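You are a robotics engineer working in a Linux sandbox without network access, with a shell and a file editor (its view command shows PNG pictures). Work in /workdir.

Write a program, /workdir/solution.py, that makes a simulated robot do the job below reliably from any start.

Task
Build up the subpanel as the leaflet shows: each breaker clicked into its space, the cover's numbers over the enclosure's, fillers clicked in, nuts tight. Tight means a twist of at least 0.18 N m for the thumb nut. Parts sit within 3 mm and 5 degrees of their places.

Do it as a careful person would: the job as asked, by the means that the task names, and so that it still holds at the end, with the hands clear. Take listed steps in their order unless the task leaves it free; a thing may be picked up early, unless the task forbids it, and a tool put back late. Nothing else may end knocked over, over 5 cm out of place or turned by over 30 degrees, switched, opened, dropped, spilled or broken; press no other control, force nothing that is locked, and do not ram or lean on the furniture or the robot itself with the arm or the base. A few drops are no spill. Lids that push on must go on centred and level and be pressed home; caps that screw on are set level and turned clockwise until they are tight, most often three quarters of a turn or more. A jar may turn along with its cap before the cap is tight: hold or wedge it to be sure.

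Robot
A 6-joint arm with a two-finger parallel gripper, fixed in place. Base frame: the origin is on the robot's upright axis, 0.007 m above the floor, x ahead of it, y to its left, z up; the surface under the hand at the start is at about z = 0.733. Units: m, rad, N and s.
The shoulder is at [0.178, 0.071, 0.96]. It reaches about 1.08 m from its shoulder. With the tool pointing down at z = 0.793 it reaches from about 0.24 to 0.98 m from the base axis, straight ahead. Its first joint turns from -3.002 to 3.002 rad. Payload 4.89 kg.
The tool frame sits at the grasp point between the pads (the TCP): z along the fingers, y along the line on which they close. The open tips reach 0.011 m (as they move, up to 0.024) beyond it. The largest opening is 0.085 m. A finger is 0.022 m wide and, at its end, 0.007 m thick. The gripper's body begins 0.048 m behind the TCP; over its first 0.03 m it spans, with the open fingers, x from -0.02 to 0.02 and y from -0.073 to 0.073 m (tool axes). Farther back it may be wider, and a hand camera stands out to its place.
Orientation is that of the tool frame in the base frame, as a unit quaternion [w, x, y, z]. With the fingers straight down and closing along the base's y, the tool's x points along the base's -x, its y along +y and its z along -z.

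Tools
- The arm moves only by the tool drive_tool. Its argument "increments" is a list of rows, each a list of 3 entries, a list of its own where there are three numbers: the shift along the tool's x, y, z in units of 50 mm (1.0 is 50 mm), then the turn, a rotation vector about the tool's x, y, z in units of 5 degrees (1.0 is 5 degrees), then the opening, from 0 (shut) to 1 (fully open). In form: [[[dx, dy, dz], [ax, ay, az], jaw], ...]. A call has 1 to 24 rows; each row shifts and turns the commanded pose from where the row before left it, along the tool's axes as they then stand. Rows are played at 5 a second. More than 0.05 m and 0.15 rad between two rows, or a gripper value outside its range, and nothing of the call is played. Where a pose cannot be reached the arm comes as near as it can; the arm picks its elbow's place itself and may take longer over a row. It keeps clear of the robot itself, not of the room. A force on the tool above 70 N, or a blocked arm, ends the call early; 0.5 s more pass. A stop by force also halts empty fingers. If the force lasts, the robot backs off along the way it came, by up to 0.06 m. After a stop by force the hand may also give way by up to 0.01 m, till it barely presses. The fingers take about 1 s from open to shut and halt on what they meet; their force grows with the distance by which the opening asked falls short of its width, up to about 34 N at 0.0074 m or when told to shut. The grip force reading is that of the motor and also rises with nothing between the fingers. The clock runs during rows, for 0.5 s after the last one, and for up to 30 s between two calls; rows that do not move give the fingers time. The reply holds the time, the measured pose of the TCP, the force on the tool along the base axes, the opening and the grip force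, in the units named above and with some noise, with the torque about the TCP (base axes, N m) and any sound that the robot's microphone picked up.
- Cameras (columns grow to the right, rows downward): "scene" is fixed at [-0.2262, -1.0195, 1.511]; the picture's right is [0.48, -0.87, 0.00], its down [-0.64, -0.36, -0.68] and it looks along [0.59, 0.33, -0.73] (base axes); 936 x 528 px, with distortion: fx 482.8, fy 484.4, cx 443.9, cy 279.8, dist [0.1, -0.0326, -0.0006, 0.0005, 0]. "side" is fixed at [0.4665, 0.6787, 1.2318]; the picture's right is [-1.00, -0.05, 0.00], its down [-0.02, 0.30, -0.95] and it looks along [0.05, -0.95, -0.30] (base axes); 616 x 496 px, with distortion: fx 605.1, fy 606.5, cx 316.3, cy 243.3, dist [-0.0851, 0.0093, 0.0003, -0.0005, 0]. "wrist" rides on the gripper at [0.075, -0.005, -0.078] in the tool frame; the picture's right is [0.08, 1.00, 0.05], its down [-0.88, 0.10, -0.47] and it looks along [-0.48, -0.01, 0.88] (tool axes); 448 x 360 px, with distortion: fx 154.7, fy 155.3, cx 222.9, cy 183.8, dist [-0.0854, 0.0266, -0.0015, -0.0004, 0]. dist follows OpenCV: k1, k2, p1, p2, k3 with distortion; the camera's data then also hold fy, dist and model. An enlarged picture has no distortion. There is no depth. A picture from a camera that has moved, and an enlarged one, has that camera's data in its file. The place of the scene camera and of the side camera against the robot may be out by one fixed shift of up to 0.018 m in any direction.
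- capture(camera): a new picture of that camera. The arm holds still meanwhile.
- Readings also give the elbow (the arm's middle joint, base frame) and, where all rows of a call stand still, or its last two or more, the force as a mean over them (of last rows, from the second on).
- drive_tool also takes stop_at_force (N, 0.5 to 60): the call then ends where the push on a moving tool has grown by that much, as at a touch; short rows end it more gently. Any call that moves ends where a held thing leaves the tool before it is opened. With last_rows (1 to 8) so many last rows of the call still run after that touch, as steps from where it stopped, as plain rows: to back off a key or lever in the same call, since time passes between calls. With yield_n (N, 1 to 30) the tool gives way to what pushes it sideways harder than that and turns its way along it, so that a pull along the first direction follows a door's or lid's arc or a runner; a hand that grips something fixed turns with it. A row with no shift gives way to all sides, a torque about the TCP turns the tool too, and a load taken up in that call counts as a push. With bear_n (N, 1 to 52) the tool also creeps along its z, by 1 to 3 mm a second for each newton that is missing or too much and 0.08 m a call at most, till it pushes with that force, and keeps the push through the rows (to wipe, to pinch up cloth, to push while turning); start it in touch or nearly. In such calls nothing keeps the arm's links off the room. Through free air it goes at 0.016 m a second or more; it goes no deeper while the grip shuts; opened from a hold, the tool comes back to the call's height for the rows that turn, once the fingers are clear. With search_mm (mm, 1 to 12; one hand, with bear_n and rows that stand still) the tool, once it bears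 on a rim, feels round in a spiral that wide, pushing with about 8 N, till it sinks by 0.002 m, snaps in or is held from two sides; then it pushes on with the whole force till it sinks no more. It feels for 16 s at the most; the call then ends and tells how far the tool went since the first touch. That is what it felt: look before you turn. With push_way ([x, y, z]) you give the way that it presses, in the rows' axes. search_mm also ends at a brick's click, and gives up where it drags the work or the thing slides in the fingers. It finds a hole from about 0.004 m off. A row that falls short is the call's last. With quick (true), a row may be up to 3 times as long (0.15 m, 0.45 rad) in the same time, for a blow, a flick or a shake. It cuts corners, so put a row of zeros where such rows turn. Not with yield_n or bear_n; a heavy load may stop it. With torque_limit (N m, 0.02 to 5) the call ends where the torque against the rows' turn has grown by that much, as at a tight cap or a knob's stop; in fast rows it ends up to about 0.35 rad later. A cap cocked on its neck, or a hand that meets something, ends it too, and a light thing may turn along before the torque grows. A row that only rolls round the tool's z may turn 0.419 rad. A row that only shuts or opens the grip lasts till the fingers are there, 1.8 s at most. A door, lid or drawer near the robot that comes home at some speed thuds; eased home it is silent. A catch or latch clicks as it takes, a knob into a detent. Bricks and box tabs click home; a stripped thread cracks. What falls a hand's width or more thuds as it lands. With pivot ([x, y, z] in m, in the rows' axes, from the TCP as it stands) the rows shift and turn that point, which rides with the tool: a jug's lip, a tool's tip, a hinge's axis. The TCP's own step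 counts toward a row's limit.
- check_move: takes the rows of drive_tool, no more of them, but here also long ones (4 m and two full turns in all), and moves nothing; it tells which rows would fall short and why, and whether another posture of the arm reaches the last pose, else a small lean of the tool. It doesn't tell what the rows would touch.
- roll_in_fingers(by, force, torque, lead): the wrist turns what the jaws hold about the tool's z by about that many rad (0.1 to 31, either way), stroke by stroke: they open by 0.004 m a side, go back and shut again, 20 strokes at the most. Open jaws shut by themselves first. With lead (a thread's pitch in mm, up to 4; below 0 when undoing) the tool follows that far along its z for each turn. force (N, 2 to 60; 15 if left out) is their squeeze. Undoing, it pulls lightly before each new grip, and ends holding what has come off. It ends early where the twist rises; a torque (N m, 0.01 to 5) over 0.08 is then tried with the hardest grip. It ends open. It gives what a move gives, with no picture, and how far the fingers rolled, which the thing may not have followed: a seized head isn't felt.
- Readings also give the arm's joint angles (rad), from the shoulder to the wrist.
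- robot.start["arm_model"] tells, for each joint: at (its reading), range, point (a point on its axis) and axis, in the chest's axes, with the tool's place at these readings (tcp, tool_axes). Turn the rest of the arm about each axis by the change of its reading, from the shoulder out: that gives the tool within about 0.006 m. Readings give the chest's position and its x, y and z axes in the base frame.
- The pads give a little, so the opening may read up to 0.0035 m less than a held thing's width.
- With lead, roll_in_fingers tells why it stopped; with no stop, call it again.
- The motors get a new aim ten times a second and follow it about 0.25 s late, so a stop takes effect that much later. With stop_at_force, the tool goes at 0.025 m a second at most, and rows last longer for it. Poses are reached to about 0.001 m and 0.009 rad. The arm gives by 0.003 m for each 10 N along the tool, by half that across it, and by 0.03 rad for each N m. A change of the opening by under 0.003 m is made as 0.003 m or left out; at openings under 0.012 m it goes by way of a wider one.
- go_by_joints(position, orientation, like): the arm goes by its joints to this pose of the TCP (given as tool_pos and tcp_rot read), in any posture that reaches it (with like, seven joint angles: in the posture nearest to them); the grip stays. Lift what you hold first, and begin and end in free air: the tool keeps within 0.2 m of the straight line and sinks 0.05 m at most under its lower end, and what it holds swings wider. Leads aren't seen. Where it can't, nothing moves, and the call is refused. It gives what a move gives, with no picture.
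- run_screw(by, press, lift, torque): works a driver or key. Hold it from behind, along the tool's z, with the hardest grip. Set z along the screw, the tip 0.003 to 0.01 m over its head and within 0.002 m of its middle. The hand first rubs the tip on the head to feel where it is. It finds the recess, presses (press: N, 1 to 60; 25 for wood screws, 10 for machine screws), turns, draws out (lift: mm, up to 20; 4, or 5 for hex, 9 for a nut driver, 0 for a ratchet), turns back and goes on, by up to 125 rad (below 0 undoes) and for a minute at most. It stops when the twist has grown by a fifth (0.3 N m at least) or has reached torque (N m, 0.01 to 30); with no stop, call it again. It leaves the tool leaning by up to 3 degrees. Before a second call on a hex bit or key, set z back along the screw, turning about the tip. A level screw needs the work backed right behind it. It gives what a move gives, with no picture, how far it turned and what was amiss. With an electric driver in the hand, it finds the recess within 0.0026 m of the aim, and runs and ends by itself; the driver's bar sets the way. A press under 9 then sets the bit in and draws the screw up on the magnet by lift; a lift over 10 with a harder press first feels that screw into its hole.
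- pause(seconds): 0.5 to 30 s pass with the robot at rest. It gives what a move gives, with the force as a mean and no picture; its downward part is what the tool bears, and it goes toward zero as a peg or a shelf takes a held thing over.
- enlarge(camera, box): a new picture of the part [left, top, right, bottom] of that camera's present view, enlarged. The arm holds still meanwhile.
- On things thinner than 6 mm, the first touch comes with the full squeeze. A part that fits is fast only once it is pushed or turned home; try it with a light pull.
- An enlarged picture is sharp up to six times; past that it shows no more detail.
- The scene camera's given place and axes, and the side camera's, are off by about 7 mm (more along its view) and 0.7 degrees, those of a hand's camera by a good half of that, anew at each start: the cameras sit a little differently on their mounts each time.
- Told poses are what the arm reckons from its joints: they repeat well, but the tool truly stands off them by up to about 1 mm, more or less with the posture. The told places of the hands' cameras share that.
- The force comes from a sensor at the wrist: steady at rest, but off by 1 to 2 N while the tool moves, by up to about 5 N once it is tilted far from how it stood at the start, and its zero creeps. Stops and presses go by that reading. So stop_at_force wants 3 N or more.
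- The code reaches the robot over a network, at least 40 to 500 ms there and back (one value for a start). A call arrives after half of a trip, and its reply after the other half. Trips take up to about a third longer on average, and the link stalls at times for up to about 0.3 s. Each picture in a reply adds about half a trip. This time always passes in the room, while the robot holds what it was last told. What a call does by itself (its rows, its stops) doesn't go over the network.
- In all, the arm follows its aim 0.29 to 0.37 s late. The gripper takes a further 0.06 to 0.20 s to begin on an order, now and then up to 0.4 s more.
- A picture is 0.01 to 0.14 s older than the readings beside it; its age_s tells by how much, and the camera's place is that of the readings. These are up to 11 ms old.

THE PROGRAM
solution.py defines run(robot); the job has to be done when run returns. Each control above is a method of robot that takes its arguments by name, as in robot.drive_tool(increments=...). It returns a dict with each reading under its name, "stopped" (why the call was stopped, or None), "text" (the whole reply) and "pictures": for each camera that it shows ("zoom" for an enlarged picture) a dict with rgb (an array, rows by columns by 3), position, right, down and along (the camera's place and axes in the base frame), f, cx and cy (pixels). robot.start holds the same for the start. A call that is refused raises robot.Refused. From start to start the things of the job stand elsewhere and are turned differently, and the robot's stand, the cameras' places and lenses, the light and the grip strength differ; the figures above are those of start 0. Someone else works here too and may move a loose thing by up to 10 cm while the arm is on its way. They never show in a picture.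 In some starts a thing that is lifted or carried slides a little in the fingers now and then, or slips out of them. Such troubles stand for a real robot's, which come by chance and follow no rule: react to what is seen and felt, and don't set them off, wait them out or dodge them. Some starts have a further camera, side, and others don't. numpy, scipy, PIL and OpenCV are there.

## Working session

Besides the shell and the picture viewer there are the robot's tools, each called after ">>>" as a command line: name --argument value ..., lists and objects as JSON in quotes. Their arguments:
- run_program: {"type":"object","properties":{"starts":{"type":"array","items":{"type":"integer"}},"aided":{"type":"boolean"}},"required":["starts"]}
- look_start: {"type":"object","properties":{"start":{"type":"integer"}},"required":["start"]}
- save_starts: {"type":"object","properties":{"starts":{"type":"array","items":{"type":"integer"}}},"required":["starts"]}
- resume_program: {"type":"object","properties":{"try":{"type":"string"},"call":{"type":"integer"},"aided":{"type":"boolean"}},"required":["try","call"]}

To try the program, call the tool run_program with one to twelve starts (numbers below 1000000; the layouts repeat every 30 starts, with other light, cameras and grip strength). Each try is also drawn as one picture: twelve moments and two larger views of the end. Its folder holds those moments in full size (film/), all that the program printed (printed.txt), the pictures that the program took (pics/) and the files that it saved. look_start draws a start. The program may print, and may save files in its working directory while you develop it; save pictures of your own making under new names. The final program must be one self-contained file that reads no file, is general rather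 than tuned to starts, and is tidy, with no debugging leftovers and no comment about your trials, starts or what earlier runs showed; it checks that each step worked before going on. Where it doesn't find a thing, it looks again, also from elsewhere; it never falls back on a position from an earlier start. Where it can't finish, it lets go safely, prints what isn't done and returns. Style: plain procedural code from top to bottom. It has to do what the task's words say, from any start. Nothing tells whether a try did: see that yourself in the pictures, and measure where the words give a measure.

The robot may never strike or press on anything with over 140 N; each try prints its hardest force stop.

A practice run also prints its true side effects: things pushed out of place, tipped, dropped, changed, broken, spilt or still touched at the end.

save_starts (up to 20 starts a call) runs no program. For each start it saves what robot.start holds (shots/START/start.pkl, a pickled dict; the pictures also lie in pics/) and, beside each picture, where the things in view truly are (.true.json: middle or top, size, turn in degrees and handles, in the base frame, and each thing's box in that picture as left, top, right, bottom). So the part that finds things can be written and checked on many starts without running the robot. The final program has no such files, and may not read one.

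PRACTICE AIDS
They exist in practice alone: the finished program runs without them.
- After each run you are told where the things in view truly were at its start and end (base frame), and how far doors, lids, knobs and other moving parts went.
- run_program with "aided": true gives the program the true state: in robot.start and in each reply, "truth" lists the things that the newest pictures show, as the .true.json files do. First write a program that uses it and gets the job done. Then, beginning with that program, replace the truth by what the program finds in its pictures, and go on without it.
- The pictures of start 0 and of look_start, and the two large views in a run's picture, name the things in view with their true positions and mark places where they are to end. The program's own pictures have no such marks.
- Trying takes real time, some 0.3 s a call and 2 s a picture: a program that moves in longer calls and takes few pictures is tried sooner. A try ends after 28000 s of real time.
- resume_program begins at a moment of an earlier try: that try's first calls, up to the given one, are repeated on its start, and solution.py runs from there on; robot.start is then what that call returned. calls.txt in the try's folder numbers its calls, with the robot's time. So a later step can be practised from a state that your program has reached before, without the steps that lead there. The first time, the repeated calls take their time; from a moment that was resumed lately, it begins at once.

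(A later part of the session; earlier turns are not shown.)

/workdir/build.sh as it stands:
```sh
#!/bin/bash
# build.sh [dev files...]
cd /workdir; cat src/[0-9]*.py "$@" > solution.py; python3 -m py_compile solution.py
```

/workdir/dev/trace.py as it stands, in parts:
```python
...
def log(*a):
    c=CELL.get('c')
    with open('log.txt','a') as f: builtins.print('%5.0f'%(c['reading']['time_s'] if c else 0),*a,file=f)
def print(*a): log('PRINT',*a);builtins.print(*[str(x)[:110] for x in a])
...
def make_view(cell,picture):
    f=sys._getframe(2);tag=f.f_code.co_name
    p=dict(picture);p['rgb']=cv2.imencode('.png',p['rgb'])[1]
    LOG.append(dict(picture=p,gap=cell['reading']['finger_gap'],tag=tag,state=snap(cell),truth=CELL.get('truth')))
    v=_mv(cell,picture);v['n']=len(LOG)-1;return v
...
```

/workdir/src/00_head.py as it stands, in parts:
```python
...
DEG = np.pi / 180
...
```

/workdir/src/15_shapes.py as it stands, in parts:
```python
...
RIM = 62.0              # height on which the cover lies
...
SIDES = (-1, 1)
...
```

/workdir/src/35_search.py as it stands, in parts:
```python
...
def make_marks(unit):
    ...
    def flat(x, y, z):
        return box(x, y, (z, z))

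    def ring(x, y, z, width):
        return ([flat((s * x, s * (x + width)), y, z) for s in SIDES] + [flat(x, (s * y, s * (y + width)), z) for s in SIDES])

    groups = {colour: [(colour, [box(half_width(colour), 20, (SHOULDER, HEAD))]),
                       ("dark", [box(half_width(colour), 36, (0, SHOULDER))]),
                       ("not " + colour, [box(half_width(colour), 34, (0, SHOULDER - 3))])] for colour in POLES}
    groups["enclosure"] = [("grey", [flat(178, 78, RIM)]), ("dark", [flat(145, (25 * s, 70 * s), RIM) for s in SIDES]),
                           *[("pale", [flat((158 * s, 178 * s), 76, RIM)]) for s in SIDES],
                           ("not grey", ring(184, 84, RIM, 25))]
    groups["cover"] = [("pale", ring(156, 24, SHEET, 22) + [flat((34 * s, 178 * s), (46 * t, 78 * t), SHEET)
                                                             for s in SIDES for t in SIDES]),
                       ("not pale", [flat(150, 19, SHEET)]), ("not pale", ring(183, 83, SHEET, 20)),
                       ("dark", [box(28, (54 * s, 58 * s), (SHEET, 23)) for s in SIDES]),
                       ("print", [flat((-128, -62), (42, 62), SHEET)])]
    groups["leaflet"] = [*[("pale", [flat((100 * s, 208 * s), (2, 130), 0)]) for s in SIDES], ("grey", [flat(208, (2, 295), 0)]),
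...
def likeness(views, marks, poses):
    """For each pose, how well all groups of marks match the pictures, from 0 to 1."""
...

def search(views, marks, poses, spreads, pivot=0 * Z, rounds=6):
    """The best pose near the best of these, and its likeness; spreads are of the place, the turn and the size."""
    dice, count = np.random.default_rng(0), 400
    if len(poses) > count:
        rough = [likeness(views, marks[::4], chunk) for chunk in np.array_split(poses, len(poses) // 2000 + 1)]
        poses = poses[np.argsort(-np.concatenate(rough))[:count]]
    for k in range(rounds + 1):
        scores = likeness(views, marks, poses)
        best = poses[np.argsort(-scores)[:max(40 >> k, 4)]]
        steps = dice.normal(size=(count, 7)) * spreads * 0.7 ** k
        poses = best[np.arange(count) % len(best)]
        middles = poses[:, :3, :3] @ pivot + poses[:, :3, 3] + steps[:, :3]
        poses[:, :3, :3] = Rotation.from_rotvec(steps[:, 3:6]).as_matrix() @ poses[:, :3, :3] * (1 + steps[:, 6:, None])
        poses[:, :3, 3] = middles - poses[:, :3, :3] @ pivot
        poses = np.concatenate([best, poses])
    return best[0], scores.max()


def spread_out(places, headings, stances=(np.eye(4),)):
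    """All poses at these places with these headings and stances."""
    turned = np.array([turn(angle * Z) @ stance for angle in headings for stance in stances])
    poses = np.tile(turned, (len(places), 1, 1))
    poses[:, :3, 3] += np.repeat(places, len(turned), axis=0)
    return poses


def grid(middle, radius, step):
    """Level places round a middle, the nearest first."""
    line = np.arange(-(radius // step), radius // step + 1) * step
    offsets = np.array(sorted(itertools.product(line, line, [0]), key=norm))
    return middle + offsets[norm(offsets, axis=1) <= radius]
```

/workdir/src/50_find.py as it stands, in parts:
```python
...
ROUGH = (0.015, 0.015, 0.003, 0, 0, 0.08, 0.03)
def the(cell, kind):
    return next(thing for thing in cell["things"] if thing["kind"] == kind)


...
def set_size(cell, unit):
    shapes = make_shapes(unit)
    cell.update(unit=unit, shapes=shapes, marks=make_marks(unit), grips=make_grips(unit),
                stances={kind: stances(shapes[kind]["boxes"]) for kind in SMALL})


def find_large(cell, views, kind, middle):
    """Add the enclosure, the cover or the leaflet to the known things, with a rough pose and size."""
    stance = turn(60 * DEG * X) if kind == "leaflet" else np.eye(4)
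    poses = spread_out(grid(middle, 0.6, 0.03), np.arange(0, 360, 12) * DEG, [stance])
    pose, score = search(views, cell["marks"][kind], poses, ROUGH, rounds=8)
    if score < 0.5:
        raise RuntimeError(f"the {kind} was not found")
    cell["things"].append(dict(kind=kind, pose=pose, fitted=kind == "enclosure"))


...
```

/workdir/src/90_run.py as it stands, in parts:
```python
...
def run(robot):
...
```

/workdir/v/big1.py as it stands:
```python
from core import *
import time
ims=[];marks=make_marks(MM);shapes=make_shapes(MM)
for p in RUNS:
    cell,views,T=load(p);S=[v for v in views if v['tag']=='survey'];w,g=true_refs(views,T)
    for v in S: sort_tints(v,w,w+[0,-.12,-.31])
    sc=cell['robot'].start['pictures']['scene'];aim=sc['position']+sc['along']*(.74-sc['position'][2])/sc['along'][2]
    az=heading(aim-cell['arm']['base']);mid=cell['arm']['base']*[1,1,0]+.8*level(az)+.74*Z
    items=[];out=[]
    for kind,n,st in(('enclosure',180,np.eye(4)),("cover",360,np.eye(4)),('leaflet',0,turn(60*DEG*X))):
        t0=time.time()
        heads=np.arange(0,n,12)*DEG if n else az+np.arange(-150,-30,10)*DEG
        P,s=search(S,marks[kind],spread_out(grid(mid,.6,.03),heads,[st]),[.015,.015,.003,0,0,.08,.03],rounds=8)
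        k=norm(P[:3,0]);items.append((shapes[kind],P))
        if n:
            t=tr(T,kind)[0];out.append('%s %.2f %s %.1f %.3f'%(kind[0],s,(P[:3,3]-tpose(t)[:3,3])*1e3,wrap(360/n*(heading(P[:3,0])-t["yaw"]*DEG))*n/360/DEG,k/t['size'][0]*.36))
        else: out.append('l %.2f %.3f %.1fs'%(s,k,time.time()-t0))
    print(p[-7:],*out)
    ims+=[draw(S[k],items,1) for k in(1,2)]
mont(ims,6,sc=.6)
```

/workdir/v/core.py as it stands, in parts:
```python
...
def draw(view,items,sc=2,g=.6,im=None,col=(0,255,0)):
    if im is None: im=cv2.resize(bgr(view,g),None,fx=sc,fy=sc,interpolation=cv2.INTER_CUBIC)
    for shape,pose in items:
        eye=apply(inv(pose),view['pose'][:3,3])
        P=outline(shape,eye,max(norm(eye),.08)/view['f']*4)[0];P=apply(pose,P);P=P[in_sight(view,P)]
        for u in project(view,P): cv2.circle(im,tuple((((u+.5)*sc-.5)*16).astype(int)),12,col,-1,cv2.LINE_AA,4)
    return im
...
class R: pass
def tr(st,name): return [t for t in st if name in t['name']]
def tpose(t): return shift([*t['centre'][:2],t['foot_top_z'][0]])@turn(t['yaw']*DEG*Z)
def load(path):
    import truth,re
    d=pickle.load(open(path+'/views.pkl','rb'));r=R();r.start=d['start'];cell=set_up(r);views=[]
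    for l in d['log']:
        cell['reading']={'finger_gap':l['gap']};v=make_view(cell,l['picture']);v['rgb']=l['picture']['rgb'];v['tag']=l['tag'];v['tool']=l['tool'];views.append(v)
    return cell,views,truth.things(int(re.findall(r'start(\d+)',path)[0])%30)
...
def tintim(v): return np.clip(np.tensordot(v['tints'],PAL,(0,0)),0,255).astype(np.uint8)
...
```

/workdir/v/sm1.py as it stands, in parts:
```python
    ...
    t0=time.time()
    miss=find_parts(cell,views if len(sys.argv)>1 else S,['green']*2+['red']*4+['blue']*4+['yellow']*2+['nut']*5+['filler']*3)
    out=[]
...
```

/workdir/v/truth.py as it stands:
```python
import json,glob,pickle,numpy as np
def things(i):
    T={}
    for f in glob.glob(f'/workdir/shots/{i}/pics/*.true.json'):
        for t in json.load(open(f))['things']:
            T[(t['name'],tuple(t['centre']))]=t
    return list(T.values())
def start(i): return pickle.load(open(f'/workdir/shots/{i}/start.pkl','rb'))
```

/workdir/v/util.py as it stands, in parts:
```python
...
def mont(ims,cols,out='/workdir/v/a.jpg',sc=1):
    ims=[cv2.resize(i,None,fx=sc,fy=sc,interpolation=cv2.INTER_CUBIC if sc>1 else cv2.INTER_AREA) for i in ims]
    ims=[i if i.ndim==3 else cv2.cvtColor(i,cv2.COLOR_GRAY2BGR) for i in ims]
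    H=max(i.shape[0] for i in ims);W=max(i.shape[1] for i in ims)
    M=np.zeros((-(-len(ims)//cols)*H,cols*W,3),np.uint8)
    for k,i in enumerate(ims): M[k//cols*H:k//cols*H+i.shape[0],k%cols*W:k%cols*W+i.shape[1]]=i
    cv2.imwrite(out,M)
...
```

>>> run_program --starts '[0,3,4]' --aided true

```text
start 0: the program ran to its end; ended at 63 s after 46 calls; force stops 0; side effects: none; picture: runs/015_start0/film.png
truly, at the start (base frame, m): subpanel enclosure middle [0.491, -0.728, 0.774], turned -134.0 degrees; subpanel cover middle [0.235, -0.96, 0.746], turned -52.0 degrees; green breaker middle [0.694, -0.475, 0.759], turned 61.0 degrees; red breaker middle [0.767, -0.535, 0.746], turned -156.0 degrees; red breaker middle [0.857, -0.418, 0.746], turned 112.0 degrees; blue breaker middle [0.734, -0.308, 0.746], turned 113.0 degrees; yellow breaker middle [0.66, -0.178, 0.746], turned 160.0 degrees; yellow breaker middle [0.559, -0.271, 0.746], turned 145.0 degrees; blue breaker middle [0.483, -0.436, 0.746], turned -64.0 degrees; red breaker middle [0.59, -0.537, 0.771], turned 60.0 degrees; blue breaker middle [0.431, -0.542, 0.746], turned 31.0 degrees; filler plate middle [0.175, -0.706, 0.743], turned -112.0 degrees; filler plate middle [0.315, -0.732, 0.743], turned 160.0 degrees; thumb nut middle [0.678, -0.364, 0.74], turned -6.0 degrees; thumb nut middle [0.251, -0.724, 0.74], turned 177.0 degrees; thumb nut middle [0.244, -0.59, 0.74], turned -152.0 degrees
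truly, at the end (base frame, m): subpanel enclosure middle [0.491, -0.728, 0.774], turned -134.0 degrees; subpanel cover middle [0.235, -0.96, 0.746], turned -52.0 degrees; green breaker middle [0.694, -0.475, 0.759], turned 61.0 degrees; red breaker middle [0.767, -0.535, 0.746], turned -156.0 degrees; red breaker middle [0.857, -0.418, 0.746], turned 112.0 degrees; blue breaker middle [0.734, -0.308, 0.746], turned 113.0 degrees; yellow breaker middle [0.66, -0.178, 0.746], turned 160.0 degrees; yellow breaker middle [0.559, -0.271, 0.746], turned 145.0 degrees; blue breaker middle [0.483, -0.436, 0.746], turned -64.0 degrees; red breaker middle [0.59, -0.537, 0.771], turned 60.0 degrees; blue breaker middle [0.431, -0.542, 0.746], turned 31.0 degrees; filler plate middle [0.175, -0.706, 0.743], turned -112.0 degrees; filler plate middle [0.315, -0.732, 0.743], turned 160.0 degrees; thumb nut middle [0.678, -0.364, 0.74], turned -6.0 degrees; thumb nut middle [0.251, -0.724, 0.74], turned 177.0 degrees; thumb nut middle [0.244, -0.59, 0.74], turned -152.0 degrees
Not done: []

start 3: the program ran to its end; ended at 151 s after 90 calls; force stops 0; side effects: none; picture: runs/015_start3/film.png
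truly, at the start (base frame, m): subpanel enclosure middle [0.804, -0.018, 0.777], turned 98.0 degrees; subpanel cover middle [0.882, -0.415, 0.752], turned 56.0 degrees; green breaker middle [0.449, 0.455, 0.764], turned 2.0 degrees; red breaker middle [0.761, 0.414, 0.752], turned -170.0 degrees; red breaker middle [0.552, 0.273, 0.752], turned 29.0 degrees; blue breaker middle [0.558, 0.47, 0.752], turned 113.0 degrees; yellow breaker middle [0.595, 0.047, 0.752], turned 72.0 degrees; yellow breaker middle [0.687, 0.314, 0.752], turned 82.0 degrees; blue breaker middle [0.665, 0.53, 0.752], turned 123.0 degrees; red breaker middle [0.69, 0.208, 0.752], turned 134.0 degrees; blue breaker middle [0.566, 0.164, 0.752], turned -177.0 degrees; filler plate middle [0.532, -0.07, 0.75], turned -16.0 degrees; filler plate middle [0.641, -0.211, 0.75], turned -109.0 degrees; thumb nut middle [0.649, 0.402, 0.747], turned 104.0 degrees; thumb nut middle [0.829, 0.214, 0.747], turned 39.0 degrees; thumb nut middle [0.534, 0.382, 0.747], turned 128.0 degrees
truly, at the end (base frame, m): subpanel enclosure middle [0.804, -0.018, 0.777], turned 98.0 degrees; subpanel cover middle [0.882, -0.415, 0.752], turned 56.0 degrees; green breaker middle [0.449, 0.455, 0.764], turned 2.0 degrees; red breaker middle [0.761, 0.414, 0.752], turned -170.0 degrees; red breaker middle [0.552, 0.273, 0.752], turned 29.0 degrees; blue breaker middle [0.558, 0.47, 0.752], turned 113.0 degrees; yellow breaker middle [0.595, 0.047, 0.752], turned 72.0 degrees; yellow breaker middle [0.687, 0.314, 0.752], turned 82.0 degrees; blue breaker middle [0.665, 0.53, 0.752], turned 123.0 degrees; red breaker middle [0.69, 0.208, 0.752], turned 134.0 degrees; blue breaker middle [0.566, 0.164, 0.752],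 turned -177.0 degrees; filler plate middle [0.532, -0.07, 0.75], turned -16.0 degrees; filler plate middle [0.641, -0.211, 0.75], turned -109.0 degrees; thumb nut middle [0.649, 0.402, 0.747], turned 104.0 degrees; thumb nut middle [0.829, 0.214, 0.747], turned 39.0 degrees; thumb nut middle [0.534, 0.382, 0.747], turned 128.0 degrees
Trouble with the survey: the camera could not be calibrated on the enclosure
Not done: []

start 4: the program ran to its end; ended at 62 s after 46 calls; force stops 0; side effects: none; picture: runs/015_start4/film.png
truly, at the start (base frame, m): subpanel enclosure middle [0.59, 0.162, 0.776], turned -57.0 degrees; subpanel cover middle [0.764, -0.193, 0.748], turned 35.0 degrees; green breaker middle [0.549, 0.454, 0.761], turned -108.0 degrees; red breaker middle [0.64, 0.373, 0.748], turned 68.0 degrees; red breaker middle [0.417, 0.477, 0.748], turned 143.0 degrees; blue breaker middle [0.341, 0.242, 0.748], turned -2.0 degrees; yellow breaker middle [0.664, 0.575, 0.748], turned 133.0 degrees; yellow breaker middle [0.459, 0.372, 0.748], turned -6.0 degrees; blue breaker middle [0.263, 0.403, 0.748], turned 121.0 degrees; red breaker middle [0.22, 0.511, 0.748], turned 68.0 degrees; blue breaker middle [0.5, 0.557, 0.748], turned -11.0 degrees; filler plate middle [0.45, 0.045, 0.745], turned 68.0 degrees; filler plate middle [0.713, 0.214, 0.745], turned 38.0 degrees; thumb nut middle [0.674, -0.034, 0.742], turned 142.0 degrees; thumb nut middle [0.767, 0.231, 0.742], turned -175.0 degrees; thumb nut middle [0.491, -0.019, 0.742], turned 110.0 degrees
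truly, at the end (base frame, m): subpanel enclosure middle [0.59, 0.162, 0.776], turned -57.0 degrees; subpanel cover middle [0.764, -0.193, 0.748], turned 35.0 degrees; green breaker middle [0.549, 0.454, 0.761], turned -108.0 degrees; red breaker middle [0.64, 0.373, 0.748], turned 68.0 degrees; red breaker middle [0.417, 0.477, 0.748], turned 143.0 degrees; blue breaker middle [0.341, 0.242, 0.748], turned -2.0 degrees; yellow breaker middle [0.664, 0.575, 0.748], turned 133.0 degrees; yellow breaker middle [0.459, 0.372, 0.748], turned -6.0 degrees; blue breaker middle [0.263, 0.403, 0.748], turned 121.0 degrees; red breaker middle [0.22, 0.511, 0.748], turned 68.0 degrees; blue breaker middle [0.5, 0.557, 0.748], turned -11.0 degrees; filler plate middle [0.45, 0.045, 0.745], turned 68.0 degrees; filler plate middle [0.713, 0.214, 0.745], turned 38.0 degrees; thumb nut middle [0.674, -0.034, 0.742], turned 142.0 degrees; thumb nut middle [0.767, 0.231, 0.742], turned -175.0 degrees; thumb nut middle [0.491, -0.019, 0.742], turned 110.0 degrees
Not done: []
```

```bash
cd /workdir
cat runs/015_start{0,3,4}/log.txt
```

```text
    7 find_large v2 c6 enclosure 0.85
   32 find_large v13 c28 cover 0.83
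   32 find_large v13 c28 leaflet 0.73
   55 calibrate v21 c44 0.84 [ 1.2 -1.7  2.6] unit 1.0358 table 0.7334 [ 490.7 -728.2  733.4] h-134.5 up[0. 0. 1.]
   55 right_way_round v21 c44 stabs [47.4 13.8]
   63 read_leaflet v22 c46 0.80 ggrrbyybrbff
   63 find_parts v22 c46 g0.74 r0.77 r0.74 r0.57 b0.84 b0.83 b0.82 y0.82 y0.80 n0.94 n0.92 n0.92 n0.92 f0.94 f0.92
   63 do_job v22 c46 x left 0 ==========
   63 PRINT Not done: []
   10 find_large v2 c6 enclosure 0.73
   40 find_large v13 c28 cover 0.82
   40 find_large v13 c28 leaflet 0.82
   68 calibrate v21 c44 0.34 [-2.7  7.5 -0.2] unit 1.0000 table 0.7400 [1030.9   60.4  732. ] h-254.4 up[0.  0.  1.1]
   68 PRINT Trouble with the survey: the camera could not be calibrated on the enclosure
   82 find_large v24 c50 enclosure 0.88
  112 find_large v35 c72 cover 0.82
  112 find_large v35 c72 leaflet 0.77
  141 calibrate v43 c88 0.88 [ 0.9 -2.9 -1.1] unit 0.9413 table 0.7398 [804.  -18.6 739.8] h-81.6 up[0. 0. 1.]
  141 right_way_round v43 c88 stabs [12.4 54.8]
  150 read_leaflet v44 c90 0.82 ggrrbyybrbff
  150 find_parts v44 c90 g0.67 r0.79 r0.79 r0.78 b0.83 b0.81 b0.80 y0.82 y0.81 n0.94 n0.93 n0.92 n0.87 f0.92 f0.90
  150 do_job v44 c90 x left 0 ==========
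  150 PRINT Not done: []
    7 find_large v2 c6 enclosure 0.77
   31 find_large v13 c28 cover 0.82
   31 find_large v13 c28 leaflet 0.64
   54 calibrate v21 c44 0.91 [-0.6  0.1 -4.4] unit 1.0496 table 0.7337 [590.4 162.5 733.7] h-57.3 up[0. 0. 1.]
   54 right_way_round v21 c44 stabs [70.3 10. ]
   62 read_leaflet v22 c46 0.76 ggrrbyybrbff
   62 find_parts v22 c46 g0.69 r0.80 r0.78 r0.76 b0.83 b0.80 b0.74 y0.80 y0.79 n0.91 n0.90 n0.88 n0.88 f0.89 f0.82
   62 do_job v22 c46 x left 0 ==========
   62 PRINT Not done: []
```

```bash
cd /workdir/v && export OMP_NUM_THREADS=1 && cat >> core.py <<'E'
import functools
@functools.lru_cache(4)
def rec(run): return pickle.load(open(glob.glob('/workdir/runs/%s/views.pkl'%run)[0],'rb'))
@functools.lru_cache(8)
def sized(u):
    c={};set_size(c,u);return c
def at(run,n,state=None):
    """cell and view for picture n"""
    d=rec(run);l=d['log'][n];r=R();r.start=d['start']
    st=l['state'] if state is None else d['end'] if state=='end' else d['log'][state]['state']
    cell={**st,**sized(st['unit']),'robot':r,'reading':{'finger_gap':l['gap']},'tool':l['state']['tool']}
    cell['things']=[dict(t) for t in cell['things']]
    p=dict(l['picture']);p['rgb']=cv2.imdecode(p['rgb'],1);v=make_view(cell,p);v['rgb']=p['rgb'];v['tag']=l['tag'];v['truth']=l['truth'];v['n']=n
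    return cell,v
def tags(run,tag): return [i for i,l in enumerate(rec(run)['log']) if l['tag']==tag]
def items(cell): return [(cell['shapes'][t['kind']],t['pose']) for t in cell['things'] if t['kind']!='camera']
def lab(im,s): cv2.putText(im,str(s),(3,14),0,.5,(0,255,255),1);return im
E
python3 - <<'E'
from core import *
import truth
V=[at('015_start3',n,3) for n in range(3)];cell=V[0][0];V=[v for _,v in V];print(cell['wood'],cell['grey'],at('015_start3',44)[0]['wood'],at('015_start3',44)[0]['grey'])
E=tpose(tr(truth.things(3),'encl')[0])
print(search(V,cell['marks']['enclosure'],E[None],ROUGH,rounds=8)[1])
mont([draw(v,items(cell),1) for v in V]+[tintim(v) for v in V],3,sc=.8)
E
```

```text
[-0.59  0.17  0.42] [-0.59  0.05  0.1 ] [-0.68  0.18  0.44] [-0.69  0.08  0.11]
0.8584391695851562
```

View /workdir/v/a.jpg

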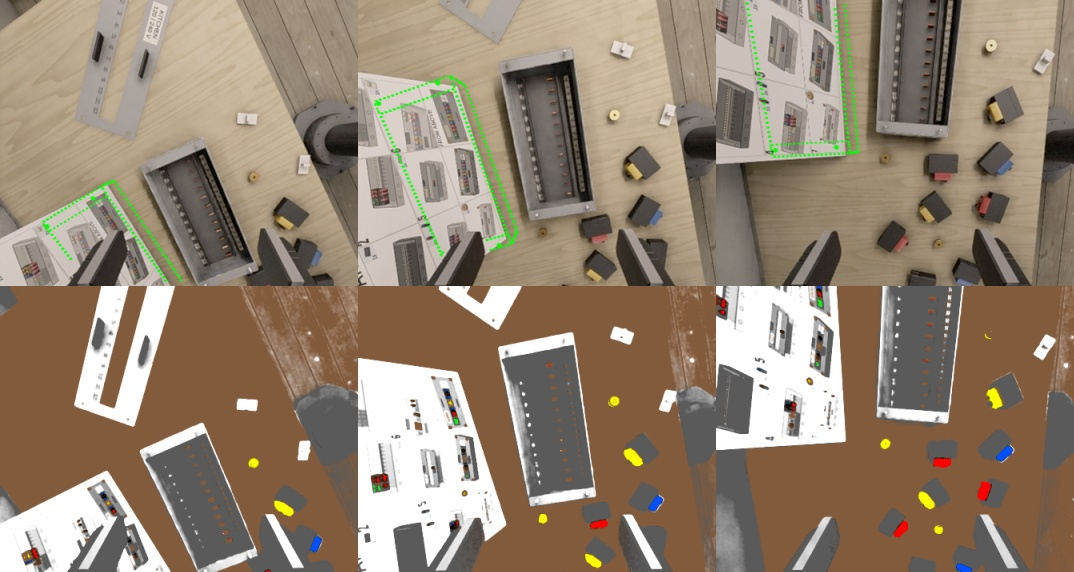

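```bash
cd /workdir && export OMP_NUM_THREADS=1 && python3 - <<'E'
s=open('src/35_search.py').read()
a=s.index('def search(');b=s.index('def spread_out')
s=s[:a]+'''def search(views, marks, poses, spreads, pivot=0 * Z):
    """The best pose near the best of these, and its likeness; spreads are of the place, the turn and the size."""
    dice, count = np.random.default_rng(0), 768
    if len(poses) > count:
        rough = [likeness(views, marks[::4], chunk) for chunk in np.array_split(poses, len(poses) // 2000 + 1)]
        poses = poses[np.argsort(-np.concatenate(rough))[:count]]
    scores = likeness(views, marks, poses)
    for k, kept in enumerate((96, 48, 24, 12, 6, 3, 2, 1)):
        best = np.argsort(-scores)[:kept]
        children = min(count // len(best), 100)
        steps = dice.normal(size=(len(best) * children, 7)) * spreads * 0.75 ** k
        steps[::children] = 0
        poses = np.repeat(poses[best], children, axis=0)
        middles = poses[:, :3, :3] @ pivot + poses[:, :3, 3] + steps[:, :3]
        poses[:, :3, :3] = Rotation.from_rotvec(steps[:, 3:6]).as_matrix() @ poses[:, :3, :3] * (1 + steps[:, 6:, None])
        poses[:, :3, 3] = middles - poses[:, :3, :3] @ pivot
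        scores = likeness(views, marks, poses).reshape(len(best), children)
        poses, scores = poses[np.arange(len(best)) * children + scores.argmax(1)], scores.max(1)
    return poses[0], scores[0]


'''+s[b:]
s=s.replace('''[("grey", [flat(178, 78, RIM)]), ("dark", [flat(145, (25 * s, 70 * s), RIM) for s in SIDES]),''','''[("grey", [flat(178, 78, RIM)]), ("not pale", [flat(145, 70, RIM)]),
                           ("dark", [flat(145, (25 * s, 70 * s), RIM) for s in SIDES]),''')
open('src/35_search.py','w').write(s)
s=open('src/50_find.py').read()
s=s.replace(', ROUGH, rounds=8)',', ROUGH)')
open('src/50_find.py','w').write(s)
E
cd v; sed -i 's/,rounds=8//' big1.py sm1.py; python3 big1.py; sed -i "s/\['green'\]\*2+\['red'\]\*4+\['blue'\]\*4/['green']+['red']*3+['blue']*3/" sm1.py; python3 sm1.py | cut -c1-8,27-; python3 - <<'E'
from core import *
for s in (0,3,4):
    V=[at('015_start%d'%s,n,3) for n in range(3)];cell=V[0][0];V=[v for _,v in V]
    for k in range(3):
        p,sc=search(V,cell['marks']['enclosure'],spread_out(grid(the(cell,'enclosure')['pose'][:3,3]*[1,1,0]+[.011*k,.007*k,.74],.6,.03),np.arange(0,360,12)*DEG),ROUGH);print(p[:3,3],sc)
E
```

```text
_start0 e 0.85 [-4.05  1.53  0.97] -1.8 1.003 c 0.86 [ 4.5  -5.11 -1.83] 0.9 1.021 l 0.77 1.020 0.5s
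_start1 e 0.84 [ 5.01 -1.4  -7.83] 0.3 1.014 c 0.86 [ 5.23 -6.58 -6.58] -0.2 1.010 l 0.76 0.999 0.5s
start10 e 0.86 [-6.85 -5.13 -1.18] -0.8 0.996 c 0.84 [-4.43 -5.23  6.39] 0.5 0.995 l 0.78 1.029 0.6s
start12 e 0.84 [-12.14  -4.14  -2.4 ] -2.1 1.002 c 0.83 [-5.9  -4.07 -9.73] 1.6 1.019 l 0.83 1.075 0.5s
start13 e 0.87 [ 4.97 -3.14 -4.54] -0.3 1.000 c 0.85 [ 2.73 -4.4  -7.41] 0.6 1.013 l 0.83 1.066 0.5s
start17 e 0.86 [ 4.52 -1.82 -9.93] -1.1 1.008 c 0.83 [ 4.94 -2.06 -9.05] -0.9 0.997 l 0.83 1.098 0.5s
_start2 e 0.79 [-5.93  2.28  0.43] -0.0 0.997 c 0.82 [ 0.51  2.51 -4.51] 0.8 1.002 l 0.75 1.031 0.5s
start20 e 0.87 [-4.27  5.41 -1.98] -1.5 1.003 c 0.84 [ 3.89 11.04 -0.4 ] 0.2 1.002 l 0.83 0.973 0.5s
start21 e 0.75 [ 0.58  2.55 -0.98] 1.3 0.999 c 0.70 [ 3.12  8.42 -3.8 ] -1.8 1.020 l 0.64 0.957 0.5s
start22 e 0.78 [ 8.34  2.44 -3.18] 0.7 1.016 c 0.73 [10.08 -2.03 -6.66] -0.3 1.050 l 0.77 1.143 0.5s
_start6 e 0.84 [-5.9  -3.97 -1.56] -0.7 0.997 c 0.85 [-1.21  2.81 -1.9 ] 0.3 1.000 l 0.70 1.007 0.5s
_start7 e 0.82 [-6.58 -1.95  0.32] -0.6 1.001 c 0.85 [-2.32  2.29 -4.75] -0.3 1.008 l 0.86 1.002 0.5s
_start0 1.6s g0.63/2 r0.73/3 r0.67/3 r0.50/3 b0.75/2 b0.75/6 b0.69/4 y0.70/2 y0.66/2 n0.92/78 n0.92/0 n0.90/1 n0.75/1 n0.45/674 f0.89/0 f0.89/1 f0.51/267
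_start1 1.4s g0.61/2 r0.74/4 r0.68/2 r0.64/2 b0.79/2 b0.76/3 b0.76/4 y0.77/3 y0.74/1 n0.88/3 n0.88/1 n0.87/65 n0.87/2 f0.89/0 f0.87/1 f0.54/289
start10 1.7s g0.66/4 r0.76/3 r0.73/2 r0.69/1 b0.78/2 b0.75/1 b0.72/3 y0.75/2 y0.74/1 n0.92/1 n0.67/3 n0.58/182 n0.58/6! n0.56/4! f0.89/1 f0.89/0 f0.55/158
start12 1.9s g0.63/1 r0.78/2 r0.74/3 r0.74/3 b0.77/4 b0.75/3 b0.74/7 y0.74/5 y0.65/5 n0.90/0 n0.83/0 n0.83/49 n0.74/2 n0.51/369 f0.90/2 f0.86/2 f0.56/155
start13 1.4s g0.65/0 r0.75/1 r0.70/2 r0.68/2 b0.78/1 b0.77/2 b0.70/4 y0.77/2 y0.76/4 n0.92/1 n0.91/55 n0.72/2 n0.68/3 f0.77/3 f0.75/1 f0.47/561!
start17 1.6s g0.65/7 r0.76/1 r0.75/2 r0.72/2 b0.79/1 b0.79/2 b0.69/3 y0.74/2 y0.73/1 n0.85/1 n0.86/2 n0.81/281 n0.78/3 n0.57/486 f0.89/2 f0.87/0 f0.51/411
_start2 1.5s g0.48/12 r0.75/2 r0.71/1 r0.70/2 b0.74/4 b0.74/4 b0.68/4 y0.75/2 y0.64/5 n0.91/1 n0.88/0 n0.84/242 n0.69/1 n0.50/793! f0.85/4 f0.77/3 f0.58/405
start20 1.5s g0.67/4 r0.73/1 r0.70/1 r0.58/40! b0.78/2 b0.78/2 b0.71/3 y0.76/2 y0.76/1 n0.92/0 n0.90/111 n0.86/2 n0.71/2 n0.48/605 f0.89/0 f0.86/1 f0.53/381!
start21 1.9s g0.64/1 r0.79/2 r0.74/0 r0.72/1 b0.78/2 b0.73/0 b0.71/3 y0.75/3 y0.73/2 n0.79/2 n0.78/1 n0.75/1 n0.74/100 f0.91/1 f0.82/3 f0.54/472!
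start22 2.1s g0.68/5 r0.76/3 r0.76/2 r0.76/6 b0.78/5 b0.77/5 b0.63/2 y0.76/0 y0.74/2 n0.89/3 n0.81/3 n0.77/2 n0.72/67 n0.58/368 f0.89/0 f0.89/2 f0.55/464!
_start6 1.4s g0.68/2 r0.74/3 r0.66/3 r0.62/6 b0.77/3 b0.76/5 b0.60/1 y0.76/1 y0.73/1 n0.88/236 n0.87/1 n0.86/1 n0.60/2 f0.87/1 f0.87/1 f0.45/641
_start7 1.6s g0.69/2 r0.73/2 r0.71/2 r0.71/5 b0.79/3 b0.76/4 b0.73/2 y0.76/2 y0.74/6 n0.89/1 n0.85/1 n0.81/51 n0.76/4! n0.50/811 f0.91/2 f0.88/1 f0.53/751!
[ 0.49 -0.73  0.73] 0.8582827345069378
[ 0.49 -0.73  0.74] 0.8554379746456175
[ 0.49 -0.73  0.74] 0.8592275783324476
[ 0.81 -0.01  0.74] 0.8691598843787144
[ 0.8  -0.01  0.74] 0.8715674986931349
[ 0.81 -0.01  0.74] 0.870592474640994
[0.59 0.16 0.73] 0.792029327839828
[0.59 0.16 0.73] 0.798906109549399
[0.59 0.16 0.74] 0.7853833206256832
```

```bash
cd /workdir && ./build.sh dev/trace.py
```

```text
(no output)
```

>>> run_program --starts '[3,4]' --aided true

```text
start 3: the program ran to its end; ended at 1749 s after 950 calls; force stops 0; side effects: sp cover is still touched; picture: runs/016_start3/film.png
truly, at the start (base frame, m): subpanel enclosure middle [0.804, -0.018, 0.777], turned 98.0 degrees; subpanel cover middle [0.882, -0.415, 0.752], turned 56.0 degrees; green breaker middle [0.449, 0.455, 0.764], turned 2.0 degrees; red breaker middle [0.761, 0.414, 0.752], turned -170.0 degrees; red breaker middle [0.552, 0.273, 0.752], turned 29.0 degrees; blue breaker middle [0.558, 0.47, 0.752], turned 113.0 degrees; yellow breaker middle [0.595, 0.047, 0.752], turned 72.0 degrees; yellow breaker middle [0.687, 0.314, 0.752], turned 82.0 degrees; blue breaker middle [0.665, 0.53, 0.752], turned 123.0 degrees; red breaker middle [0.69, 0.208, 0.752], turned 134.0 degrees; blue breaker middle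 [0.566, 0.164, 0.752], turned -177.0 degrees; filler plate middle [0.532, -0.07, 0.75], turned -16.0 degrees; filler plate middle [0.641, -0.211, 0.75], turned -109.0 degrees; thumb nut middle [0.649, 0.402, 0.747], turned 104.0 degrees; thumb nut middle [0.829, 0.214, 0.747], turned 39.0 degrees; thumb nut middle [0.534, 0.382, 0.747], turned 128.0 degrees
truly, at the end (base frame, m): subpanel enclosure middle [0.806, -0.024, 0.777], turned 98.0 degrees; subpanel cover middle [0.804, -0.024, 0.86], turned 99.0 degrees; green breaker middle [0.824, -0.142, 0.783], turned 99.0 degrees; red breaker middle [0.798, 0.036, 0.783], turned 98.0 degrees; red breaker middle [0.815, -0.083, 0.783], turned 99.0 degrees; blue breaker middle [0.801, 0.012, 0.783], turned 99.0 degrees; yellow breaker middle [0.808, -0.035, 0.783], turned 98.0 degrees; yellow breaker middle [0.805, -0.012, 0.783], turned 98.0 degrees; blue breaker middle [0.794, 0.059, 0.783], turned 98.0 degrees; red breaker middle [0.819, -0.107, 0.783], turned 98.0 degrees; blue breaker middle [0.812, -0.059, 0.783], turned 98.0 degrees; filler plate middle [0.532, -0.07, 0.75], turned -16.0 degrees; filler plate middle [0.641, -0.211, 0.75], turned -109.0 degrees; thumb nut middle [0.649, 0.402, 0.747], turned 104.0 degrees; thumb nut middle [0.829, 0.214, 0.747], turned 39.0 degrees; thumb nut middle [0.534, 0.382, 0.747], turned 128.0 degrees
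Trouble with the blue: it would not go into its seat
Trouble with the yellow: it is not where it was seen before
Trouble with the yellow: it is not where it was seen before
Trouble with the blue: it would not go into its seat
Trouble with the cover: the enclosure is not where it was seen before
Trouble with the cover: the enclosure is not where it was seen before
Trouble with the cover: the enclosure is not where it was seen before
Not done: ['cover', 'filler', 'filler', 'nut', 'nut', 'nut', 'nut']

start 4: the program ran to its end; ended at 1226 s after 810 calls; force stops 0; side effects: none; picture: runs/016_start4/film.png
truly, at the start (base frame, m): subpanel enclosure middle [0.59, 0.162, 0.776], turned -57.0 degrees; subpanel cover middle [0.764, -0.193, 0.748], turned 35.0 degrees; green breaker middle [0.549, 0.454, 0.761], turned -108.0 degrees; red breaker middle [0.64, 0.373, 0.748], turned 68.0 degrees; red breaker middle [0.417, 0.477, 0.748], turned 143.0 degrees; blue breaker middle [0.341, 0.242, 0.748], turned -2.0 degrees; yellow breaker middle [0.664, 0.575, 0.748], turned 133.0 degrees; yellow breaker middle [0.459, 0.372, 0.748], turned -6.0 degrees; blue breaker middle [0.263, 0.403, 0.748], turned 121.0 degrees; red breaker middle [0.22, 0.511, 0.748], turned 68.0 degrees; blue breaker middle [0.5, 0.557, 0.748], turned -11.0 degrees; filler plate middle [0.45, 0.045, 0.745], turned 68.0 degrees; filler plate middle [0.713, 0.214, 0.745], turned 38.0 degrees; thumb nut middle [0.674, -0.034, 0.742], turned 142.0 degrees; thumb nut middle [0.767, 0.231, 0.742], turned -175.0 degrees; thumb nut middle [0.491, -0.019, 0.742], turned 110.0 degrees
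truly, at the end (base frame, m): subpanel enclosure middle [0.586, 0.167, 0.776], turned -57.0 degrees; subpanel cover middle [0.764, -0.193, 0.748], turned 35.0 degrees; green breaker middle [0.514, 0.28, 0.782], turned -58.0 degrees; red breaker middle [0.643, 0.367, 0.773], turned 150.0 degrees; red breaker middle [0.55, 0.223, 0.782], turned -58.0 degrees; blue breaker middle [0.565, 0.201, 0.782], turned -58.0 degrees; yellow breaker middle [0.594, 0.156, 0.782], turned -58.0 degrees; yellow breaker middle [0.579, 0.178, 0.782], turned -58.0 degrees; blue breaker middle [0.263, 0.403, 0.748], turned 121.0 degrees; red breaker middle [0.536, 0.246, 0.782], turned -57.0 degrees; blue breaker middle [0.608, 0.133, 0.782], turned -58.0 degrees; filler plate middle [0.45, 0.045, 0.745], turned 68.0 degrees; filler plate middle [0.713, 0.214, 0.745], turned 38.0 degrees; thumb nut middle [0.674, -0.034, 0.742], turned 142.0 degrees; thumb nut middle [0.767, 0.231, 0.742], turned -175.0 degrees; thumb nut middle [0.491, -0.019, 0.742], turned 110.0 degrees
Trouble with the survey: the leaflet could not be read
Trouble with the red: it would not go into its seat
Trouble with the red: it is not where it was seen before
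Trouble with the yellow: it is not where it was seen before
Trouble with the red: it is not where it was seen before
Trouble with the red: it is not where it was seen before
Trouble with the red: it is not where it was seen before
Not done: ['red', 'blue', 'cover', 'filler', 'filler', 'nut', 'nut', 'nut', 'nut']
```

```bash
cd /workdir; grep -v -e right_way runs/016_start3/log.txt | cut -c1-125 | sed 's/  */ /g' | sed -n 7,75p
```

```text
 84 measure_part v23 c48 green sh 0.65 sc 0.73 [ 0. -4.1 8.3] [-14.5 0. 0. ]
 99 close_on v23 c54 green [421.9 475.1 763.2] h-216.1 up[1. 0. 0.] w68 z[-0.7 0. -0.7] gap 68.1
 110 touch_down v23 c58 0.7 [ 1.4 -1.4 -1.3]
 114 put_down v23 c61 [449.6 454.8 739.9] h-210.0 up[0. 0. 1.]
 117 measure_part v24 c63 green sh 0.94 sc 0.71 [-0.1 -0.7 0. ] [ 0. 0. -0.1]
 126 close_on v24 c67 green [450.1 455.4 739.9] h-210.1 up[0. 0. 1.] w38 z[ 0. 0. -1.] gap 37.5
 133 measure_held v25 c70 sh 0.88 [0.1 0.2 0.5] [ 0. -0.6 0.4]
 133 measure_panel v26 c71 enclosure sh 0.81 [804.6 -18.3 739.9] h-261.7 up[0. 0. 1.]
 147 touch_down v26 c76 1.1 [ 0.2 -1.4 -1.4]
 161 call 89 heard snap stopped None
 164 press_home v26 c90 True 13
 172 measure_panel v27 c95 enclosure sh 0.89 [803.9 -18. 739.9] h-261.6 up[0. 0. 1.]
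 172 do_job v27 c95 green left 15 ==========
 177 measure_part v28 c97 red sh 0.82 sc 0.82 [-0. -0.4 -0.3] [0.3 0. 0. ]
 191 close_on v28 c103 red [697.1 174.5 751.3] h-77.7 up[1. 0. 0.] w68 z[-0.7 0. -0.7] gap 68.1
 202 touch_down v28 c107 0.2 [0.2 1.2 0.9]
 207 put_down v28 c110 [689.8 208.1 739.9] h-60.0 up[0. 0. 1.]
 210 measure_part v29 c112 red sh 0.90 sc 0.60 [ 0.1 -0.1 0. ] [ 0. 0. -0.3]
 219 close_on v29 c116 red [689.8 207.9 739.9] h-60.3 up[0. 0. 1.] w38 z[ 0. 0. -1.] gap 37.5
 228 measure_held v30 c120 sh 0.80 [ 0.5 0. -0.2] [-0.5 0.8 -0.1]
 228 measure_panel v31 c121 enclosure sh 0.78 [804.6 -18.7 739.9] h-261.7 up[0. 0. 1.]
 243 touch_down v31 c127 1.3 [0.5 0.4 1. ]
 258 call 140 heard snap stopped None
 262 press_home v31 c141 True 13
 270 measure_panel v32 c146 enclosure sh 0.84 [804.1 -18.4 739.9] h-261.8 up[0. 0. 1.]
 270 do_job v32 c146 red left 14 ==========
 276 measure_part v33 c148 red sh 0.82 sc 0.81 [ 0. 4.5 -0.5] [1.9 0. 0. ]
 290 close_on v33 c154 red [518.2 274.2 751.3] h-182.8 up[1. 0. 0.] w68 z[-0.7 0. -0.7] gap 68.1
 301 touch_down v33 c158 0.1 [ 2. -1.7 1.5]
 305 put_down v33 c161 [552.6 272.5 739.9] h-180.0 up[0. 0. 1.]
 308 measure_part v34 c163 red sh 0.91 sc 0.61 [0. 0.1 0. ] [0. 0. 0.1]
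 317 close_on v34 c167 red [552.6 272.4 739.9] h-179.9 up[0. 0. 1.] w38 z[ 0. 0. -1.] gap 37.5
 323 measure_held v35 c170 sh 0.88 [ 0.6 0.2 -0.4] [-0.3 -0.1 0.5]
 323 measure_panel v36 c171 enclosure sh 0.85 [804.5 -19.1 739.9] h-261.7 up[0. 0. 1.]
 338 touch_down v36 c176 1.8 [0.5 0.1 0.4]
 353 call 189 heard snap stopped None
 356 press_home v36 c190 True 13
 364 measure_panel v37 c195 enclosure sh 0.91 [803.9 -18.5 739.9] h-261.5 up[0. 0. 1.]
 364 do_job v37 c195 red left 13 ==========
 370 measure_part v38 c197 blue sh 0.85 sc 0.81 [-0. -4.4 -2.4] [-4.7 0. -0. ]
 385 close_on v38 c203 blue [596.4 146.3 751.3] h-29.6 up[1. 0. 0.] w68 z[-0.7 0. -0.7] gap 68.1
 402 touch_down v38 c208 0.9 [-2.4 2.6 -0.7]
 407 put_down v38 c211 [566.5 163.3 739.9] h30.0 up[0. 0. 1.]
 409 measure_part v39 c213 blue sh 0.86 sc 0.65 [-0.1 -0.9 0. ] [ 0. 0. 179.9]
 419 close_on v39 c217 blue [566.9 162.5 739.9] h29.9 up[0. 0. 1.] w38 z[ 0. 0. -1.] gap 37.5
 424 measure_held v40 c220 sh 0.83 [ 1.3 0.4 -0.8] [ 0.3 -1.4 -0.2]
 424 measure_panel v41 c221 enclosure sh 0.84 [804.5 -17.8 739.9] h-261.7 up[0. 0. 1.]
 436 touch_down v41 c226 9.1 [ 0.2 -0.6 -1.8]
 442 touch_down v41 c230 10.7 [ 0.9 -1.6 -0.1]
 449 touch_down v41 c234 10.7 [0.7 1.3 0. ]
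 455 touch_down v41 c238 12.3 [0.2 0.3 0.9]
 460 touch_down v41 c241 8.8 [ 1.1 -0.2 -2. ]
 466 touch_down v41 c245 10.0 [0.9 0.5 0.1]
 472 touch_down v41 c249 12.0 [0.6 0.3 0.1]
 477 touch_down v41 c252 9.7 [ 0.4 1.1 -1.2]
 483 touch_down v41 c256 11.8 [0. 0.1 0.6]
 489 touch_down v41 c259 7.7 [ 1.4 -1.9 -0.4]
 496 touch_down v41 c264 10.4 [0.9 0.9 0.1]
 502 touch_down v41 c268 12.1 [ 0.4 -0.2 0.6]
 507 touch_down v41 c271 11.9 [0.8 0.3 0.9]
 512 touch_down v41 c274 12.1 [0.9 0. 0.1]
 516 touch_down v41 c277 12.3 [0.5 0.3 0.5]
 521 touch_down v41 c280 10.9 [ 1.2 -0.8 -0.5]
 527 touch_down v41 c284 12.4 [0.3 0.1 0.8]
 532 touch_down v41 c287 9.9 [1.2 0.4 0.7]
 540 touch_down v41 c292 12.3 [0.7 0.3 0.8]
 544 touch_down v41 c295 12.3 [0.6 0.3 0.6]
 549 touch_down v41 c298 12.2 [0.8 0.2 1. ]
 550 do_job v41 c299 blue left 13 ==========
```

```bash
cd /workdir && export OMP_NUM_THREADS=1; for r in 3 4; do grep -e toggle runs/016_start$r/log.txt | awk '{printf "%s%s%s %s %s|",$3,$6,$7,$8,$9}'; echo; grep -B2 -e PRINT runs/016_start$r/log.txt | grep -v -e do_job -e PRINT -e '^--'| cut -c1-125 | sed 's/  */ /g'; done; cd v; python3 - <<'E'
from core import *
ims=[]
import re
for run in('016_start3','016_start4'):
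    for l in open('../runs/%s/log.txt'%run):
        m=re.search(r'measure_part v(\d+) .* sh ([\d.]+) sc ([\d.]+)',l)
        if m and (float(m[2])<.6 or float(m[3])<.4 or ('179.' in l or '180.' in l)):
            n=int(m[1]);cell,v=at(run,n,min(n+1,len(rec(run)['log'])-1));ims.append(lab(draw(v,items(cell),1),run[-1]+' '+m[0][13:]))
mont(ims[:15],5,sc=.7)
E
```

```text
v23[10.79.4]  |v24[80.97.7]  |v28[76.7.1]  |v29[86.45.6]  |v33[86.34.4]  |v34[88.73.1]  |v38[79.311.2]  |v39[5.8 86.8] |v53[87.24.8]  |v57[12.362.8]  |v82[3. 89.] |v86[60.39.9]  |v87[89.2.8]  |v91[75.9.7]  |v92[5.5 86.6] |v106[5.9 87.1] |v110[86.55.5]  |v111[86.25.9]  |v115[35.227.5]  |v116[11.377.7]  |v117[26.330. ] |v118[73.210.2]  |v119[83.6.]  |
 549 touch_down v41 c298 12.2 [0.8 0.2 1. ]
 754 measure_part v58 c410 yellow sh 0.30 sc 0.61 [ 1.7 -0.8 0. ] [ 0. 0. 168.]
 800 measure_part v70 c438 yellow sh 0.27 sc 0.63 [ 5.3 -0.1 0. ] [ 0. 0. 162.9]
 1204 touch_down v94 c664 11.4 [1. 0.8 2.1]
 1584 measure_panel v125 c862 enclosure sh 0.00 [806.3 -23.7 739.9] h-261.7 up[0. 0. 1.]
 1664 measure_panel v139 c906 enclosure sh 0.00 [806.3 -23.7 739.9] h-261.7 up[0. 0. 1.]
 1747 measure_panel v153 c950 enclosure sh 0.00 [806.3 -23.7 739.9] h-261.7 up[0. 0. 1.]
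v46[73.912.3]  |v47[87.63.8]  |v51[57.811.7]  |v52[30.517.2]  |v53[80.88.3]  |v54[88.33.7]  |v68[70.59.7]  |v69[88.72.8]  |v85[86.64.1]  |v86[88.62.8]  |v90[72.416.6]  |v91[6.1 84.2] |v95[75.310. ] |v108[85.63.4]  |v112[19.315.6]  |v113[54.212.3]  |v114[85.5.5]  |v115[89.2.7]  |v119[67.216.1]  |v120[5.1 85.7] |v136[87.74.4]  |
 61 right_way_round v21 c44 stabs [ 9.9 71. ]
 68 read_leaflet v22 c46 0.74 bgrrbyybrbff
 408 touch_down v56 c267 13.2 [-0.2 -0.4 0.5]
 535 measure_part v73 c345 red sh 0.40 sc 0.64 [ 9.9 0. 98.5] [ -0. 175.3 0. ]
 824 measure_part v96 c537 yellow sh 0.20 sc 0.65 [1.1 0.1 0. ] [ 0. 0. 160.5]
 1141 measure_part v124 c750 red sh 0.38 sc 0.61 [10.6 -0. 99.4] [ 0. 178.2 0. ]
 1192 measure_part v137 c782 red sh 0.34 sc 0.60 [-0.9 -7.1 0. ] [ 0. 0. -0.3]
 1226 measure_part v149 c810 red sh 0.34 sc 0.61 [ 1.1 10.7 0. ] [ -0. -0. -179.3]
```

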